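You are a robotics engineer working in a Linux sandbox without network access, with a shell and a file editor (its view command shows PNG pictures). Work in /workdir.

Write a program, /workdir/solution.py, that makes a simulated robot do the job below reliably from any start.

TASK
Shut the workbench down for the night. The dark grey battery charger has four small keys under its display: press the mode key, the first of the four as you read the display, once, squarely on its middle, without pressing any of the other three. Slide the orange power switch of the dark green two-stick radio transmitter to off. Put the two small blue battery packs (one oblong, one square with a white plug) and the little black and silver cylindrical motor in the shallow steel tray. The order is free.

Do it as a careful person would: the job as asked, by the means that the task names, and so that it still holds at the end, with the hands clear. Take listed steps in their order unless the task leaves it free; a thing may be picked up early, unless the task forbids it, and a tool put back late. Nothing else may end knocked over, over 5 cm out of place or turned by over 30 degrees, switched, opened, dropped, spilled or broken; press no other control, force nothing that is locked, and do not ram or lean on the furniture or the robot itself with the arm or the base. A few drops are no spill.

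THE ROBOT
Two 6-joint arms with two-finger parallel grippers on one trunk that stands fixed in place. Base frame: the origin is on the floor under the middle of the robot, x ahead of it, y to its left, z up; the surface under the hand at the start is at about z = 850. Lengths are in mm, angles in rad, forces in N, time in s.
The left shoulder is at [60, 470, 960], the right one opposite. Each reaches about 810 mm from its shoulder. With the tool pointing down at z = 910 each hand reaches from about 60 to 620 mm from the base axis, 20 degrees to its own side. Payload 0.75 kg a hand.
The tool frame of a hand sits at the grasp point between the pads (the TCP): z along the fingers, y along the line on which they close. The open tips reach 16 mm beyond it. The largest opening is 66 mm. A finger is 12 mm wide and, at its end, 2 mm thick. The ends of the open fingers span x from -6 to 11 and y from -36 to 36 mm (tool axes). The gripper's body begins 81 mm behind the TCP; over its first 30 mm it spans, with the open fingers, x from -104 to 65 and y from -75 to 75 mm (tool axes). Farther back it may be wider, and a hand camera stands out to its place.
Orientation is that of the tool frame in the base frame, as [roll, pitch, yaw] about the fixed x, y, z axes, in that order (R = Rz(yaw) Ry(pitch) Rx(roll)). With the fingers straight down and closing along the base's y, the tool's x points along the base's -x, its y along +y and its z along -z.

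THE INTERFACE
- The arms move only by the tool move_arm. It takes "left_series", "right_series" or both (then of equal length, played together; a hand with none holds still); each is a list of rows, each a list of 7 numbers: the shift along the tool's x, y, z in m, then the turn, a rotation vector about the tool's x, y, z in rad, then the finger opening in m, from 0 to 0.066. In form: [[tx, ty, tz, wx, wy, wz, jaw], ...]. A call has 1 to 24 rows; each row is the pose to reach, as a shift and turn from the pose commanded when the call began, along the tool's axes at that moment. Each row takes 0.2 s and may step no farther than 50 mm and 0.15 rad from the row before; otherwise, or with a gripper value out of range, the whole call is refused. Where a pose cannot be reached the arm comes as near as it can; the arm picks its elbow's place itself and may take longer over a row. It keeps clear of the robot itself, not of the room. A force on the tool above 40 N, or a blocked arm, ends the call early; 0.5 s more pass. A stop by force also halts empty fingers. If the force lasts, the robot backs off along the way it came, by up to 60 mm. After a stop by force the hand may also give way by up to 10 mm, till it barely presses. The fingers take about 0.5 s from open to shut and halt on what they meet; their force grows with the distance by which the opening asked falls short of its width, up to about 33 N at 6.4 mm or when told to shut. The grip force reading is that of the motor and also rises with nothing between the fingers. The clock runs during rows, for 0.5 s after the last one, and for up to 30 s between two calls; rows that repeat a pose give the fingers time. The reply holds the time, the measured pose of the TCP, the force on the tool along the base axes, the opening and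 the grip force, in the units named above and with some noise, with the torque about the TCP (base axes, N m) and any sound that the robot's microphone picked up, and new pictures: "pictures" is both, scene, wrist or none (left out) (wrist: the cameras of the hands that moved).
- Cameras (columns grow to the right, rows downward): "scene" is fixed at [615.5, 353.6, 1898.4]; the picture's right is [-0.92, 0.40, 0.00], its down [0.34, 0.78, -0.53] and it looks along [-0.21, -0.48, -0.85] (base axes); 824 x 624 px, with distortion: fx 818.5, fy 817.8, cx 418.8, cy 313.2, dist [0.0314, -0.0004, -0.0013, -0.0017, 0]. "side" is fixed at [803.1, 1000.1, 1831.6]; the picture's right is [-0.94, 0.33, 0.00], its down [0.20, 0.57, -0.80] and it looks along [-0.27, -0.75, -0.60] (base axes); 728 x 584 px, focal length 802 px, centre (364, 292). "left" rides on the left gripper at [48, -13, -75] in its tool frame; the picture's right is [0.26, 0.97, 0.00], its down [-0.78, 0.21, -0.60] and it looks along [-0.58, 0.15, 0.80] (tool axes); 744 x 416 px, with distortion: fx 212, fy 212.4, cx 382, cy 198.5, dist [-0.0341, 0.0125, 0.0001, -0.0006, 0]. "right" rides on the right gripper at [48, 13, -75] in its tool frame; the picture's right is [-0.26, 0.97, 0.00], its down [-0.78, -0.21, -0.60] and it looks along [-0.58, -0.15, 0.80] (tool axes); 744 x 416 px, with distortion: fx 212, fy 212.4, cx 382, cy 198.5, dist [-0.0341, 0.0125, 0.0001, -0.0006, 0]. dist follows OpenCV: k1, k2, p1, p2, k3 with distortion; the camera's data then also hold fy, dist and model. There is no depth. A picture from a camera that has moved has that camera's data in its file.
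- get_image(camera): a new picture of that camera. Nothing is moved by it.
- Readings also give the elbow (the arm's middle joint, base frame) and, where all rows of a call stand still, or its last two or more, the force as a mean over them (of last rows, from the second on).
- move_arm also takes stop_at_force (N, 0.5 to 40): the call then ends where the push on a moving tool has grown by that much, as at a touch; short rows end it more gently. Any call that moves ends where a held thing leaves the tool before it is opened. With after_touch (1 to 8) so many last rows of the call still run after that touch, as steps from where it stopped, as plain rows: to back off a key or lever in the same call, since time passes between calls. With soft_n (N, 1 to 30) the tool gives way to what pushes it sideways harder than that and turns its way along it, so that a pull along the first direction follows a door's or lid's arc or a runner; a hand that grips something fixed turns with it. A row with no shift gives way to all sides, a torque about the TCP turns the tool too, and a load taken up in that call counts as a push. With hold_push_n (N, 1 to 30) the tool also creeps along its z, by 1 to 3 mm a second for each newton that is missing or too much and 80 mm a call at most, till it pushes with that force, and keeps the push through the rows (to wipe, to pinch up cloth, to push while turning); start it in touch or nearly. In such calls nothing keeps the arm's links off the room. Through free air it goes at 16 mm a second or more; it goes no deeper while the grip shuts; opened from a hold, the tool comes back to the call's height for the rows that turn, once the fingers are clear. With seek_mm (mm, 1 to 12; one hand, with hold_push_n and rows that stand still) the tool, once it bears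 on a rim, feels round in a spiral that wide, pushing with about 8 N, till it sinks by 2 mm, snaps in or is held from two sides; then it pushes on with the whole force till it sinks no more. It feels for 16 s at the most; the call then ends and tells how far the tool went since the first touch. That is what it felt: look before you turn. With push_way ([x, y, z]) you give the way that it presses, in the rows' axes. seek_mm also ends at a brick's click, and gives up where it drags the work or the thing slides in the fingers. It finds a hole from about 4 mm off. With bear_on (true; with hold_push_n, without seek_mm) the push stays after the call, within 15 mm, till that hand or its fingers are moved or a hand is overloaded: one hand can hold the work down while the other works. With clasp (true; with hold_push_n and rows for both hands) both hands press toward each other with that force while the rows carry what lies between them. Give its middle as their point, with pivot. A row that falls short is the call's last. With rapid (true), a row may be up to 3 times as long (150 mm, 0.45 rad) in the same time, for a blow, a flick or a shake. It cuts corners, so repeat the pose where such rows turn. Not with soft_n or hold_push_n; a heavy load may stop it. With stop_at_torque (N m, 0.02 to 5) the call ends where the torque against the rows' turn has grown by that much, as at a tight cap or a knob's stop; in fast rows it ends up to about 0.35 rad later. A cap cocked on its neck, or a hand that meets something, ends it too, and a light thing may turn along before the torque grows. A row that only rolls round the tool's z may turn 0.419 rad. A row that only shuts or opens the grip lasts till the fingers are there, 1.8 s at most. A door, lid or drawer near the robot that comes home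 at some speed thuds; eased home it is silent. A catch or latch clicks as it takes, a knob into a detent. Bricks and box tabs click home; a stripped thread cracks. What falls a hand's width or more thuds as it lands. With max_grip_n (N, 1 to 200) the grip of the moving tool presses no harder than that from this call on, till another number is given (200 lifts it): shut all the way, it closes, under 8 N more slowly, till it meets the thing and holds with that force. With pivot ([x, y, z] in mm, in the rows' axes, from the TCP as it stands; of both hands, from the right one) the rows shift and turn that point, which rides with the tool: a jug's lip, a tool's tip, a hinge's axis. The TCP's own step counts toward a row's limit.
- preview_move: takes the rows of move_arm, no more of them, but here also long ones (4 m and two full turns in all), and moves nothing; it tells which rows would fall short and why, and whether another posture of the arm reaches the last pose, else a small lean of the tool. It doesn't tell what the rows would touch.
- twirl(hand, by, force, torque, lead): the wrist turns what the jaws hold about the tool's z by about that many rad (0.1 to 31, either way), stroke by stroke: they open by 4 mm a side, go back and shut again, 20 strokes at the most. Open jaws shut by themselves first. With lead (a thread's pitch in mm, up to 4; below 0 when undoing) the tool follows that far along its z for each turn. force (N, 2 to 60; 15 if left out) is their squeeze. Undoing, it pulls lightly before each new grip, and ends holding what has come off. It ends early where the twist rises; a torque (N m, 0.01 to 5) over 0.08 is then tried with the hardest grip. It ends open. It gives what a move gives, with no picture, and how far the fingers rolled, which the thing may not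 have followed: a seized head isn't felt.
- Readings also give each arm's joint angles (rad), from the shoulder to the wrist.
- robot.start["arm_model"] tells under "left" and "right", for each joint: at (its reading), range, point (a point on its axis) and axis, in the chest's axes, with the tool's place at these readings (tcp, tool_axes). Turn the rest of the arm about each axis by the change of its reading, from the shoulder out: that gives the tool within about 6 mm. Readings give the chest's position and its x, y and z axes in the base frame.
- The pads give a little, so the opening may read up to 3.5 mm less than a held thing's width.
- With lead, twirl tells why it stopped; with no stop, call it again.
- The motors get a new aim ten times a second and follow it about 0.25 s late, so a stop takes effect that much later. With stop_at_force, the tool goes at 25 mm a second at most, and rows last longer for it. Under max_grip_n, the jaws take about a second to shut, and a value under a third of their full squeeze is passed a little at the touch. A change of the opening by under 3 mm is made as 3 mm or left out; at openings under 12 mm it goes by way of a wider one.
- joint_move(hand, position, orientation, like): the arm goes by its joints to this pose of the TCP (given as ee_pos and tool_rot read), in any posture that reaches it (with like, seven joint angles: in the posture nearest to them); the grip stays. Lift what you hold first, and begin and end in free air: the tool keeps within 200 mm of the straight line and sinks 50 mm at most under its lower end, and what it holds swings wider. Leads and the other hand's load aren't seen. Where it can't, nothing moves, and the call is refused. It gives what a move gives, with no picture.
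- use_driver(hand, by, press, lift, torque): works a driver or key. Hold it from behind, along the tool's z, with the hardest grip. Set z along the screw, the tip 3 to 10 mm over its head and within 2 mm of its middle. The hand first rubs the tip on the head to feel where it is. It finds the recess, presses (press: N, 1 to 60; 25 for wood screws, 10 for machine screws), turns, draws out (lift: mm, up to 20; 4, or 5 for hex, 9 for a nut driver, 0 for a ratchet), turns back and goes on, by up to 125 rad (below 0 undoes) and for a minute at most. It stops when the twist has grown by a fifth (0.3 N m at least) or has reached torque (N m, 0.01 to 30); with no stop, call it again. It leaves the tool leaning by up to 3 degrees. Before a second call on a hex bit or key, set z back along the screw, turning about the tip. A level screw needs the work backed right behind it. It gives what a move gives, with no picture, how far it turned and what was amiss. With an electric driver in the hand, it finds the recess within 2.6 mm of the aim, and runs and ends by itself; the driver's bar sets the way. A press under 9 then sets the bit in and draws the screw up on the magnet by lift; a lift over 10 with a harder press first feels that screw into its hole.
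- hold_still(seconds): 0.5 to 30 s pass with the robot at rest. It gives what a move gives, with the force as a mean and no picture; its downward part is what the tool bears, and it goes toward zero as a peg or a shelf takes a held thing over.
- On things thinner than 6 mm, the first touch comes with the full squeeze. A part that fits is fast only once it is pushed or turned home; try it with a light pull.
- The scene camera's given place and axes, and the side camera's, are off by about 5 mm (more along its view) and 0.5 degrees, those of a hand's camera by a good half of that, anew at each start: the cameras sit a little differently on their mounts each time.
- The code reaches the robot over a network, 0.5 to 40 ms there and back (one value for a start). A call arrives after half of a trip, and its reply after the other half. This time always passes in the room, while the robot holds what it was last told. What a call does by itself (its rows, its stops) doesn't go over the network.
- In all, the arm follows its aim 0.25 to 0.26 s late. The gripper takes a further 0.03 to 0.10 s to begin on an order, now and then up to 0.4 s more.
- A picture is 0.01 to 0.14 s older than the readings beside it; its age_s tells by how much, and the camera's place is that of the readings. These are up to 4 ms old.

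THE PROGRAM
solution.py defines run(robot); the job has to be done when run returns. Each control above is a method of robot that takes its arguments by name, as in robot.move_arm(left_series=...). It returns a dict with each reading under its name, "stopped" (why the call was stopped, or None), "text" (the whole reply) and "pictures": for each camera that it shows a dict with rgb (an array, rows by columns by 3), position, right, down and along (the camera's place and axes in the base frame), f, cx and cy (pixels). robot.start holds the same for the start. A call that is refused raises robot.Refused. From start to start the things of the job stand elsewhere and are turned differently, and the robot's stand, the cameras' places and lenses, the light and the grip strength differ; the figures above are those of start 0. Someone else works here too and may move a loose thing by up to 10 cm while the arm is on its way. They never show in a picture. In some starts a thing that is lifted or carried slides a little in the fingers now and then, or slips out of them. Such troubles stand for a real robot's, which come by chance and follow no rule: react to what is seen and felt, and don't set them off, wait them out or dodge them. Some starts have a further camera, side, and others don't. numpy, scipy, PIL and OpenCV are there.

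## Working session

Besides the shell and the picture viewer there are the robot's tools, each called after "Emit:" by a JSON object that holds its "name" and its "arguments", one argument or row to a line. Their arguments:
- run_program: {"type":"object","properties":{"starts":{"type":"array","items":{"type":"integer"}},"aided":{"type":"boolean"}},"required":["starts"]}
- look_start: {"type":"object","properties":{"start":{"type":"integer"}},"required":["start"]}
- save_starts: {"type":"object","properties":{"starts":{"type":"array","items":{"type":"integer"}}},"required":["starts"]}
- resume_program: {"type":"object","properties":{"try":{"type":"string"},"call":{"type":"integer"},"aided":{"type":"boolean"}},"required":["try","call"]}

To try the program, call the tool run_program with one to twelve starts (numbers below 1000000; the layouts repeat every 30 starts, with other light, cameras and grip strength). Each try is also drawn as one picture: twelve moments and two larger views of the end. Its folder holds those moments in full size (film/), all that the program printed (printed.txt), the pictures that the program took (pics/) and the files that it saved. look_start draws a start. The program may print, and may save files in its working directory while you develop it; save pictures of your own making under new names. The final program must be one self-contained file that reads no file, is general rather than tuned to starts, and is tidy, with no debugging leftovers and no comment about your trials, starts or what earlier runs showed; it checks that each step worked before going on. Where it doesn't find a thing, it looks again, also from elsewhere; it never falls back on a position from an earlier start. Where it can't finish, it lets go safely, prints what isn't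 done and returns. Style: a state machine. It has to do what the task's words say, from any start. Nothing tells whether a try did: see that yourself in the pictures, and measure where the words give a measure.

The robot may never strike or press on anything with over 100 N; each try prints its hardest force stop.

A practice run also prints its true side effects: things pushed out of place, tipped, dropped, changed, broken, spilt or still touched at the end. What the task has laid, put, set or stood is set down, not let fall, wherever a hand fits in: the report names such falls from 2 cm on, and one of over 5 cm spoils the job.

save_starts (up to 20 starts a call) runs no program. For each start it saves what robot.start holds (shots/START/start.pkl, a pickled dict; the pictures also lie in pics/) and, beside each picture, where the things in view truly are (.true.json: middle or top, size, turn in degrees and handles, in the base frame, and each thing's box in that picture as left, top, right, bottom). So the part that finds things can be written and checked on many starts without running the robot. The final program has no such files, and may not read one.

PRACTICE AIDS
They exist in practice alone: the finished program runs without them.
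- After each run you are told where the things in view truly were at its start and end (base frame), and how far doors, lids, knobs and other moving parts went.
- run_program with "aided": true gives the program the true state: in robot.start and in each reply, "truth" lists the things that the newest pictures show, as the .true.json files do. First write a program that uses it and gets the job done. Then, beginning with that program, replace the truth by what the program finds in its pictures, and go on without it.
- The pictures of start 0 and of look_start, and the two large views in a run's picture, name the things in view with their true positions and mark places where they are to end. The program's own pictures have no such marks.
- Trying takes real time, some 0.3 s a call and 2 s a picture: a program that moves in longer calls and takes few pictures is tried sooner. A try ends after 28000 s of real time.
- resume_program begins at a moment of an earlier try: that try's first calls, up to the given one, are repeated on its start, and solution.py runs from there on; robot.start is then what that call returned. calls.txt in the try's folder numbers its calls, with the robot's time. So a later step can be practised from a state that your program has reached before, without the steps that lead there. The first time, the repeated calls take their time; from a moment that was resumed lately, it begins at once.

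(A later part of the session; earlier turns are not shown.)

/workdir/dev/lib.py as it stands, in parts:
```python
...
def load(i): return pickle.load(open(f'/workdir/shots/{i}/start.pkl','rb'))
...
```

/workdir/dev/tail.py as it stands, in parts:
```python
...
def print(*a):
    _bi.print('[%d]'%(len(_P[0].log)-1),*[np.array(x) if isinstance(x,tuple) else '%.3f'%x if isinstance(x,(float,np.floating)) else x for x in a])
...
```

```bash
cd /workdir; grep -n "^class \|^    def \|^def " solution.py | sed -n 40,200p; d=runs/082_start12023; for n in 054 055 056 062; do echo $n $(python3 -c "
import json;j=json.load(open('$d/pics/${n}_right.json'));print({k:j[k] for k in j if k in('position','along','t','age_s')})"); done
python3 - <<'E'
import cv2,numpy as np
d='/workdir/runs/082_start12023/'
ns=('045','054','055','056')
ims=[cv2.imread(d+'pics/%s_right.png'%n) for n in ns]
for im,n in zip(ims,ns): cv2.putText(im,n,(10,25),0,0.8,(0,255,255),2)
g=np.vstack([np.hstack(ims[i:i+2]) for i in(0,2)])
cv2.imwrite('/tmp/stop12023b.png',g)
E
```

```text
301:    def texture(self, view):
317:    def tie(self, index, search):
332:    def match(self, first, second, search):
353:    def solve(self):
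382:class Room:
389:    def __init__(self):
396:    def carve(self, view):
406:    def note(self, name, fit, boxes):
414:    def fill(self, name, points):
422:    def update(self):
434:    def distance(self, points, ignore=None):
460:class Stopped(Trouble):
464:def crowding(gaps):
469:class Friction:
475:    def __init__(self):
478:    def note(self, q, way, lag):
481:    def lag(self, q, way):
499:class Arm:
502:    def __init__(self, robot, side, room):
514:    def take(self, reply):
521:    def q(self):
524:    def point(self, on_tool):
528:    def camera_pose(self, angles, error):
532:    def posture(self, R, tcp):
540:    def gaps(self, q, points, ignore=None, floor=BENCH_Z):
548:    def clearance(self, q, points, ignore=None):
551:    def anchor(self):
559:    def strides(self, path, pace):
565:    def send(self, commands, **options):
585:    def commands(self, path, pace):
599:    def follow(self, path, pace=40.0, free=True, **options):
607:    def folding(self, q, points):
618:    def travel(self, goal, **options):
634:    def swing(self, goal, **options):
637:    def ease(self, goal, way, **options):
643:    def route(self, goal, points):
661:    def straight(self, R, tcp):
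671:    def line(self, R, tcp, pace, **options):
674:    def home_in(self, R, tcp, tolerance, pace=10.0, tries=3, **options):
683:    def nudge(self, R, on_tool, place, **options):
696:    def sink(self, depth, pace):
704:    def unload(self):
708:    def draw_back(self, distance):
716:    def shift(self, by, pace=20.0, **options):
720:    def grip(self, opening, **options):
724:    def view(self):
734:def disc(middle, radius):
739:def roller(start, end, radius):
744:def post(height, radius):
750:class Fit:
756:    def to_base(self, points):
759:    def to_own(self, points):
763:def stencil(patches, yaw, eye, cell, half):
773:def match(views, layers, middle, reach, cell, yaws, allowed=None):
811:class Shape:
823:    def search(self, views, middle, reach, allowed=None):
828:    def pick(self, views, middle, reach):
835:    def settle(self, views, fit, any_way=False, allowed=None):
844:def outline(middle, size, band=4):
848:def on_panel(u, v, rise=0.0):
854:def panel_patch(left, right, low, high):
858:def key_square(number, half):
862:def key_frames(*numbers):
883:def car_parts(grow):
928:def motor_ring(x):
966:def spot(shapes, views, middle, reach, allowed, doubt=1.0, known=()):
971:    def find(shape):
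994:def strain(q):
999:def reachable(*postures):
1003:def plan_look(arm, point, distance, way):
1022:class Grasp:
1035:def plan_grasps(arm, name, shape, fit):
1061:class Delivery:
1069:def plan_delivery(grasp, R0, tcp0, tray, last):
1098:def plan_carry(grasp, R0, tcp0, spin, tcp1):
1117:def plan_fetch(arms, name, fit, tray, last):
1136:def tipping_path(grasp):
1157:def plan_tipping(arms, fit):
1162:    def cost(grasp):
1170:def plan_slide(arm, radio, knob):
1188:def key_normal(panel):
1192:def key_middle(panel):
1197:def press_corner(R, panel):
1202:def press_place(R, panel):
1207:def key_stages(q, side):
1212:def plan_press(arm, panel, side, floor):
1250:class Job:
1253:    def __init__(self, robot):
1265:    def run(self):
1279:    def station(self, x, y, z, heading, lean, roll, **options):
1284:    def use(self, arm):
1290:    def glance(self):
1296:    def look(self, point, distance, way, arms=None):
1307:    def note(self, name, fit):
1311:    def in_tray(self, places, margin=0.0):
1314:    def open_to(self, name, ruled_out=()):
1327:    def still_there(self, name, view):
1337:    def relocate(self, name):
1358:    def tour(self, search):
1370:    def take_stock(self, views, names, ruled_out=()):
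1376:    def place_car(self):
1385:    def choose(self):
1396:    def survey(self):
1410:    def recover(self):
1418:    def let_go(self):
1433:    def finish(self):
1438:    def check_tray(self):
1454:    def holds(self):
1457:    def held_yaw(self):
1462:    def last_item(self):
1465:    def motor_stands(self):
1477:    def find_item(self):
1488:    def hover(self):
1508:    def take_hold(self):
1522:    def tip_over(self):
1530:    def carry(self):
1543:    def set_down(self):
1558:    def knob_place(self, view):
1565:    def find_switch(self):
1577:    def slide_switch(self):
1598:    def find_key(self):
1614:    def plan_key(self):
1622:    def open_side(self):
1626:    def sight_panel(self, views):
1638:    def over_key(self):
1642:    def near_key(self, offset, **options):
1645:    def aim_at_key(self):
1664:    def press_key(self):
1673:    def leave_key(self):
1688:def run(robot):
054 {'position': [294.5, -254.0, 1059.9], 'along': [-0.2391, 0.1735, -0.9553], 'age_s': 0.053}
055 {'position': [346.2, -316.6, 1057.5], 'along': [-0.2383, 0.1806, -0.9542], 'age_s': 0.035}
056 {'position': [354.3, -365.2, 989.3], 'along': [-0.0196, 0.6426, -0.766], 'age_s': 0.023}
062 {'position': [457.7, -146.5, 979.6], 'along': [-0.6149, 0.1867, -0.7663], 'age_s': 0.047}
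```

View /tmp/stop12023b.png

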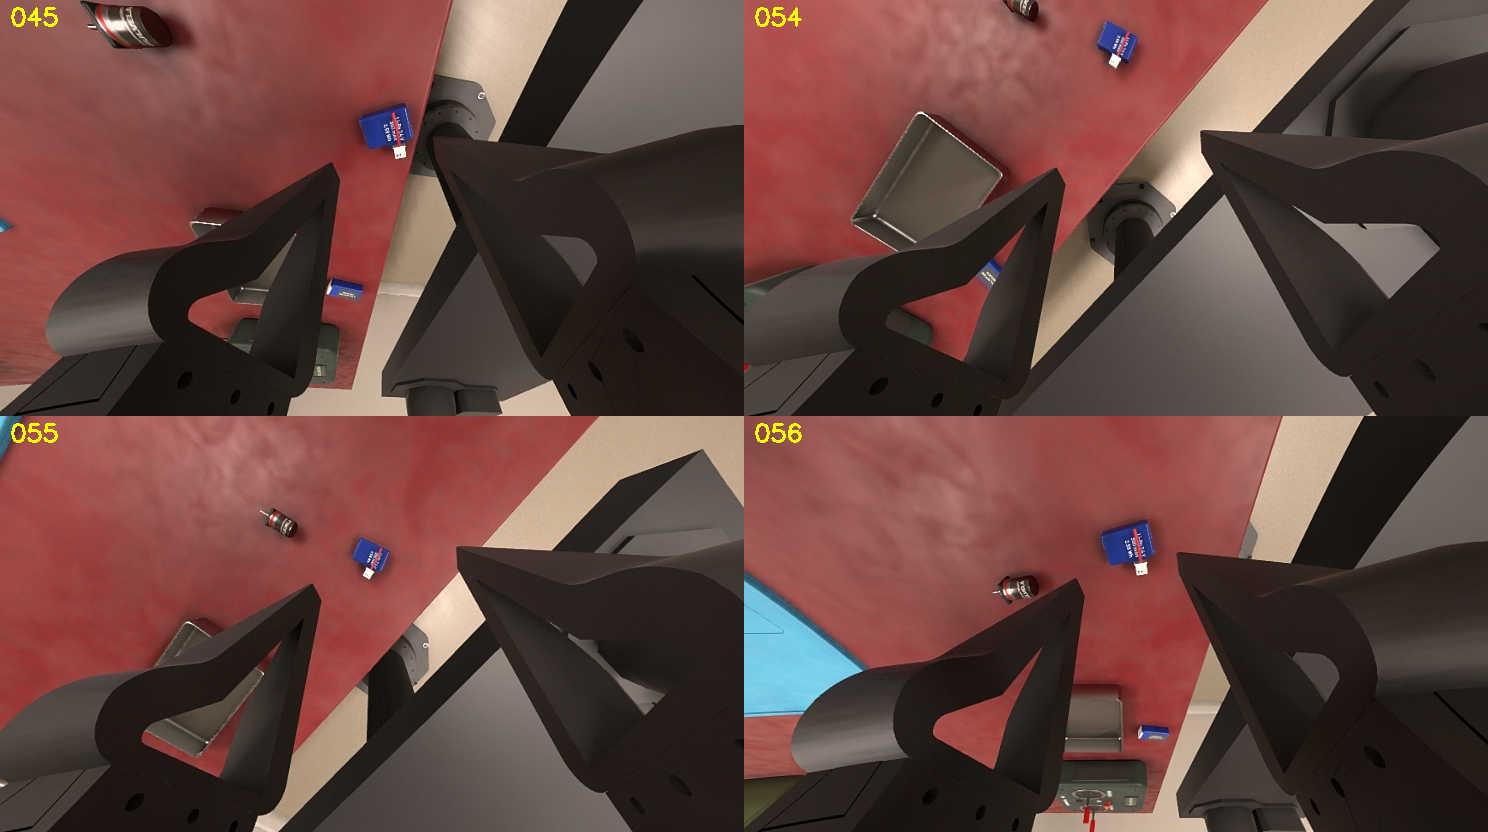

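```bash
cd /workdir; sed -n 696,735p solution.py; sed -n 1018,1060p solution.py; sed -n 1405,1435p solution.py; sed -n 1475,1557p solution.py
```

```text
    def sink(self, depth, pace):
        """Lowers the command straight down. The arm's softness makes a light push of what lies beyond a touch."""
        R, tcp = self.chain.forward(self.sent)
        commands = self.chain.inverse(R, tcp - np.linspace(0, depth, max(round(depth / pace), 1) + 1)[1:, None] * UP)
        if np.isnan(commands).any():
            raise Trouble("the stroke is out of reach")
        self.send(commands)

    def unload(self):
        """Ends a downward push at once: a jerk frees the shoulder from its friction and lifts the hand by 25 mm."""
        self.send([np.r_[self.sent[0], self.read[1:] - [jerk, 0.02, 0, 0, 0]] for jerk in (0.11, 0.07)], rapid=True)

    def draw_back(self, distance):
        """Takes the hand away from what it was at: along the fingers, upward or in between, as there is room."""
        R, tcp = self.chain.forward(self.q)
        goals = self.posture(R, tcp + distance * unit(np.linspace(-R[:, 2], UP, 5)))
        paths = [np.linspace(self.q, goal, 12)[1:] for goal in (*goals, self.q - [0, distance / 600, 0, 0, 0, 0])
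                 if not np.isnan(goal).any()]
        self.follow(min(paths, key=lambda path: crowding(self.gaps(path, hand_points(self.opening))).sum()), 12)

    def shift(self, by, pace=20.0, **options):
        R, tcp = self.chain.forward(self.q)
        self.line(R, tcp + by, pace, **options)

    def grip(self, opening, **options):
        self.jaw = opening
        self.send(np.tile(self.sent, (4, 1)), **options)

    def view(self):
        """The picture that came with the last move, or else a new one."""
        pictures = self.reply.get("pictures") or {}
        if self.side not in pictures:
            pictures = self.robot.get_image(camera=self.side)["pictures"]
        return View(self, pictures[self.side])


# ---------------------------------------------------------------------------------------------- finding things

def disc(middle, radius):
    angle = np.linspace(0, 2 * np.pi, 24, endpoint=False)
    return q[k[cost.argmin()]], cost.min()


@dataclass
class Grasp:
    """A pose in which the fingers stand on either side of an item; load and middle are the item in tool axes."""
    arm: Arm
    name: str
    R: np.ndarray
    tcp: np.ndarray
    widths: tuple
    opening: float
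    load: np.ndarray
    middle: np.ndarray
    cost: float


def plan_grasps(arm, name, shape, fit):
    """The ways in which an arm can take an item, the best first."""
    grasps = []
    surface = fit.to_base(np.vstack([box_surface(*box, pitch=7) for box in shape.boxes]))
    flip, lean, tilt = combinations([0, np.pi], deg(np.arange(-36, 37, 6)), deg([-10, -5, 0, 5, 10]))
    for (direction, least, most, dislike), spare in ((grip, spare) for grip in shape.grips for spare in (16, 8)):
        R = turn(2, fit.yaw + direction + flip - np.pi / 2) @ turn(0, tilt) @ turn(1, np.pi - lean)
        tips, tcp = tip_points(most + spare), fit.position - R @ PAD
        lowest = (tips @ flipped(R))[..., 2].min(1) + tcp[:, 2]
        tcp = tcp + R[..., 2] * ((fit.position[2] - shape.height + 1.5 - lowest) / R[:, 2, 2])[:, None]
        stages = [arm.posture(R, tcp + by) for by in (0, -HOVER * R[..., 2], CARRY * UP)]
        k = reachable(*stages)
        if not k.size:
            continue
        body = np.min([arm.clearance(q[k], hand_points(most + spare, -25), name) for q in stages], axis=0)
        fingers = arm.room.distance(tips @ flipped(R[k]) + tcp[k, None], name).min(1)
        uneven = most * np.sin(np.abs(tilt[k]))
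        cost = (dislike + (16 - spare) + 0.3 * np.degrees(np.abs(lean[k])) + 4 * uneven + 2 * uneven ** 2
                + 2 * short_of(20, body) + 6 * short_of(4, fingers) + strain(stages[2][k])
                + 3 * np.abs(stages[1][k] - arm.q).max(1))
        grasps += [Grasp(arm, name, R[i], tcp[i], (least, most), most + spare, (surface - tcp[i]) @ R[i],
                         (fit.position - tcp[i]) @ R[i], c) for i, c in zip(k[body > 0], cost[body > 0])]
    return sorted(grasps, key=lambda grasp: grasp.cost)


@dataclass
        self.car = CAR.pick(views, *FAR_BENCH)
        self.place_car()
        self.done.add("survey")
        return self.check_tray

    def recover(self):
        """Takes the hand, and what it still holds, back the way it came."""
        if self.way_out is not None:
            return self.leave_key
        if self.trail is not None and self.holds():
            self.arm.follow(self.trail[np.abs(self.trail - self.arm.q).max(1).argmin()::-1], 12, free=False)
        return self.let_go

    def let_go(self):
        """Opens the fingers, low over the bench if they hold something, and draws the hand back."""
        arm, laden, self.trail = self.arm, self.trail is not None, None
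        if self.task == "key" and arm.clicks:
            self.done.add("key")
        if laden:
            place = arm.point(self.grasp.middle)
            below = np.r_[place[:2], BENCH_Z + self.shapes[self.task].height]
            self.note(self.task, Fit(below, self.held_yaw(), 0.0))
            if self.holds():
                arm.shift(below - place, 10, free=False)
                arm.grip(arm.opening + 8)
        arm.draw_back(55)
        return self.check_tray if laden else self.choose

    def finish(self):
        self.station(*PARKED)

        return True

    def find_item(self):
        name = self.task
        self.shapes[name] = ITEMS[name]
        if "tray" not in self.fits:
            self.relocate("tray")
        if not (name == "motor" and name in self.carried and self.motor_stands()):
            self.relocate(name)
            self.carried.discard(name)
        self.set_in.discard(name)
        return self.hover

    def hover(self):
        name, planned = self.task, self.fits[self.task]
        stands = self.shapes[name] is STANDING_MOTOR
        self.grasp = grasp = (plan_tipping(self.arms, planned) if stands else
                              plan_fetch(self.arms, name, planned, self.fits["tray"], self.last_item()))
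        if grasp is None:
            self.look(planned.position, 200, WAYS[self.attempts[name] % len(WAYS)])
            raise Trouble("no clear way to take it to the tray")
        self.use(grasp.arm)
        self.arm.jaw = grasp.opening
        self.arm.travel(self.arm.posture(grasp.R, grasp.tcp - HOVER * grasp.R[:, 2]), pictures="wrist")
        if not self.still_there(name, self.glance()):
            raise Trouble("it is no longer where it was")
        now = self.fits[name]
        if stands:
            now.yaw = planned.yaw  # it looks alike from all sides
        spin = turn(2, now.yaw - planned.yaw)
        grasp.R, grasp.tcp = spin @ grasp.R, now.position + spin @ (grasp.tcp - planned.position)
        return self.take_hold

    def take_hold(self):
        arm, grasp = self.arm, self.grasp
        arm.home_in(grasp.R, grasp.tcp - 24 * grasp.R[:, 2], 2.0, pace=15)
        arm.line(grasp.R, grasp.tcp, 8, free=False)
        arm.grip(0)
        if not self.holds():
            width = arm.opening
            arm.grip(grasp.opening)
            raise Trouble(f"the fingers closed to {width:.0f} mm")
        self.carried.add(self.task)
        self.trail = arm.straight(grasp.R, grasp.tcp + CARRY * UP)
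        arm.follow(self.trail, 10)
        return self.tip_over if self.shapes[self.task] is STANDING_MOTOR else self.carry

    def tip_over(self):
        path = tipping_path(self.grasp)
        if path is None:
            raise Trouble("there is no room to lay it down")
        self.trail = np.vstack([self.trail, path])
        self.arm.follow(path, 10)
        return self.let_go

    def carry(self):
        arm, tray = self.arm, self.fits["tray"]
        R, tcp = arm.chain.forward(arm.q)
        tcp[2] = self.grasp.tcp[2] + CARRY
        self.delivery = plan_delivery(self.grasp, R, tcp, tray, self.last_item())
        if self.delivery is None:
            raise Trouble("no way into the tray from here")
        self.trail = np.vstack([self.trail, self.delivery.path])
        arm.follow(self.delivery.path, 22, pictures="wrist")
        if match([arm.view()], TRAY.layers, tray.position, 4, TRAY.cell, [tray.yaw]).score < 0.8 * TRAY.least:
            raise Trouble("the tray is no longer where it was")
        return self.set_down

    def set_down(self):
        arm, R, tcp = self.arm, self.delivery.R, self.delivery.tcp
        arm.home_in(R, tcp + 24 * UP, 2.0)
        arm.line(R, tcp - UP, 7, free=False)
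        if not self.holds():
            raise Trouble("it is no longer between the fingers")
        arm.grip(arm.opening + 8)
        self.trail = None
        self.set_in.add(self.task)
        self.note(self.task, Fit(tcp + R @ self.grasp.middle, self.held_yaw(), self.fits[self.task].score))
        arm.line(R, tcp + CARRY * UP, 10)
        return self.check_tray

    # ------------------------------------------------------------------ states: transmitter
```

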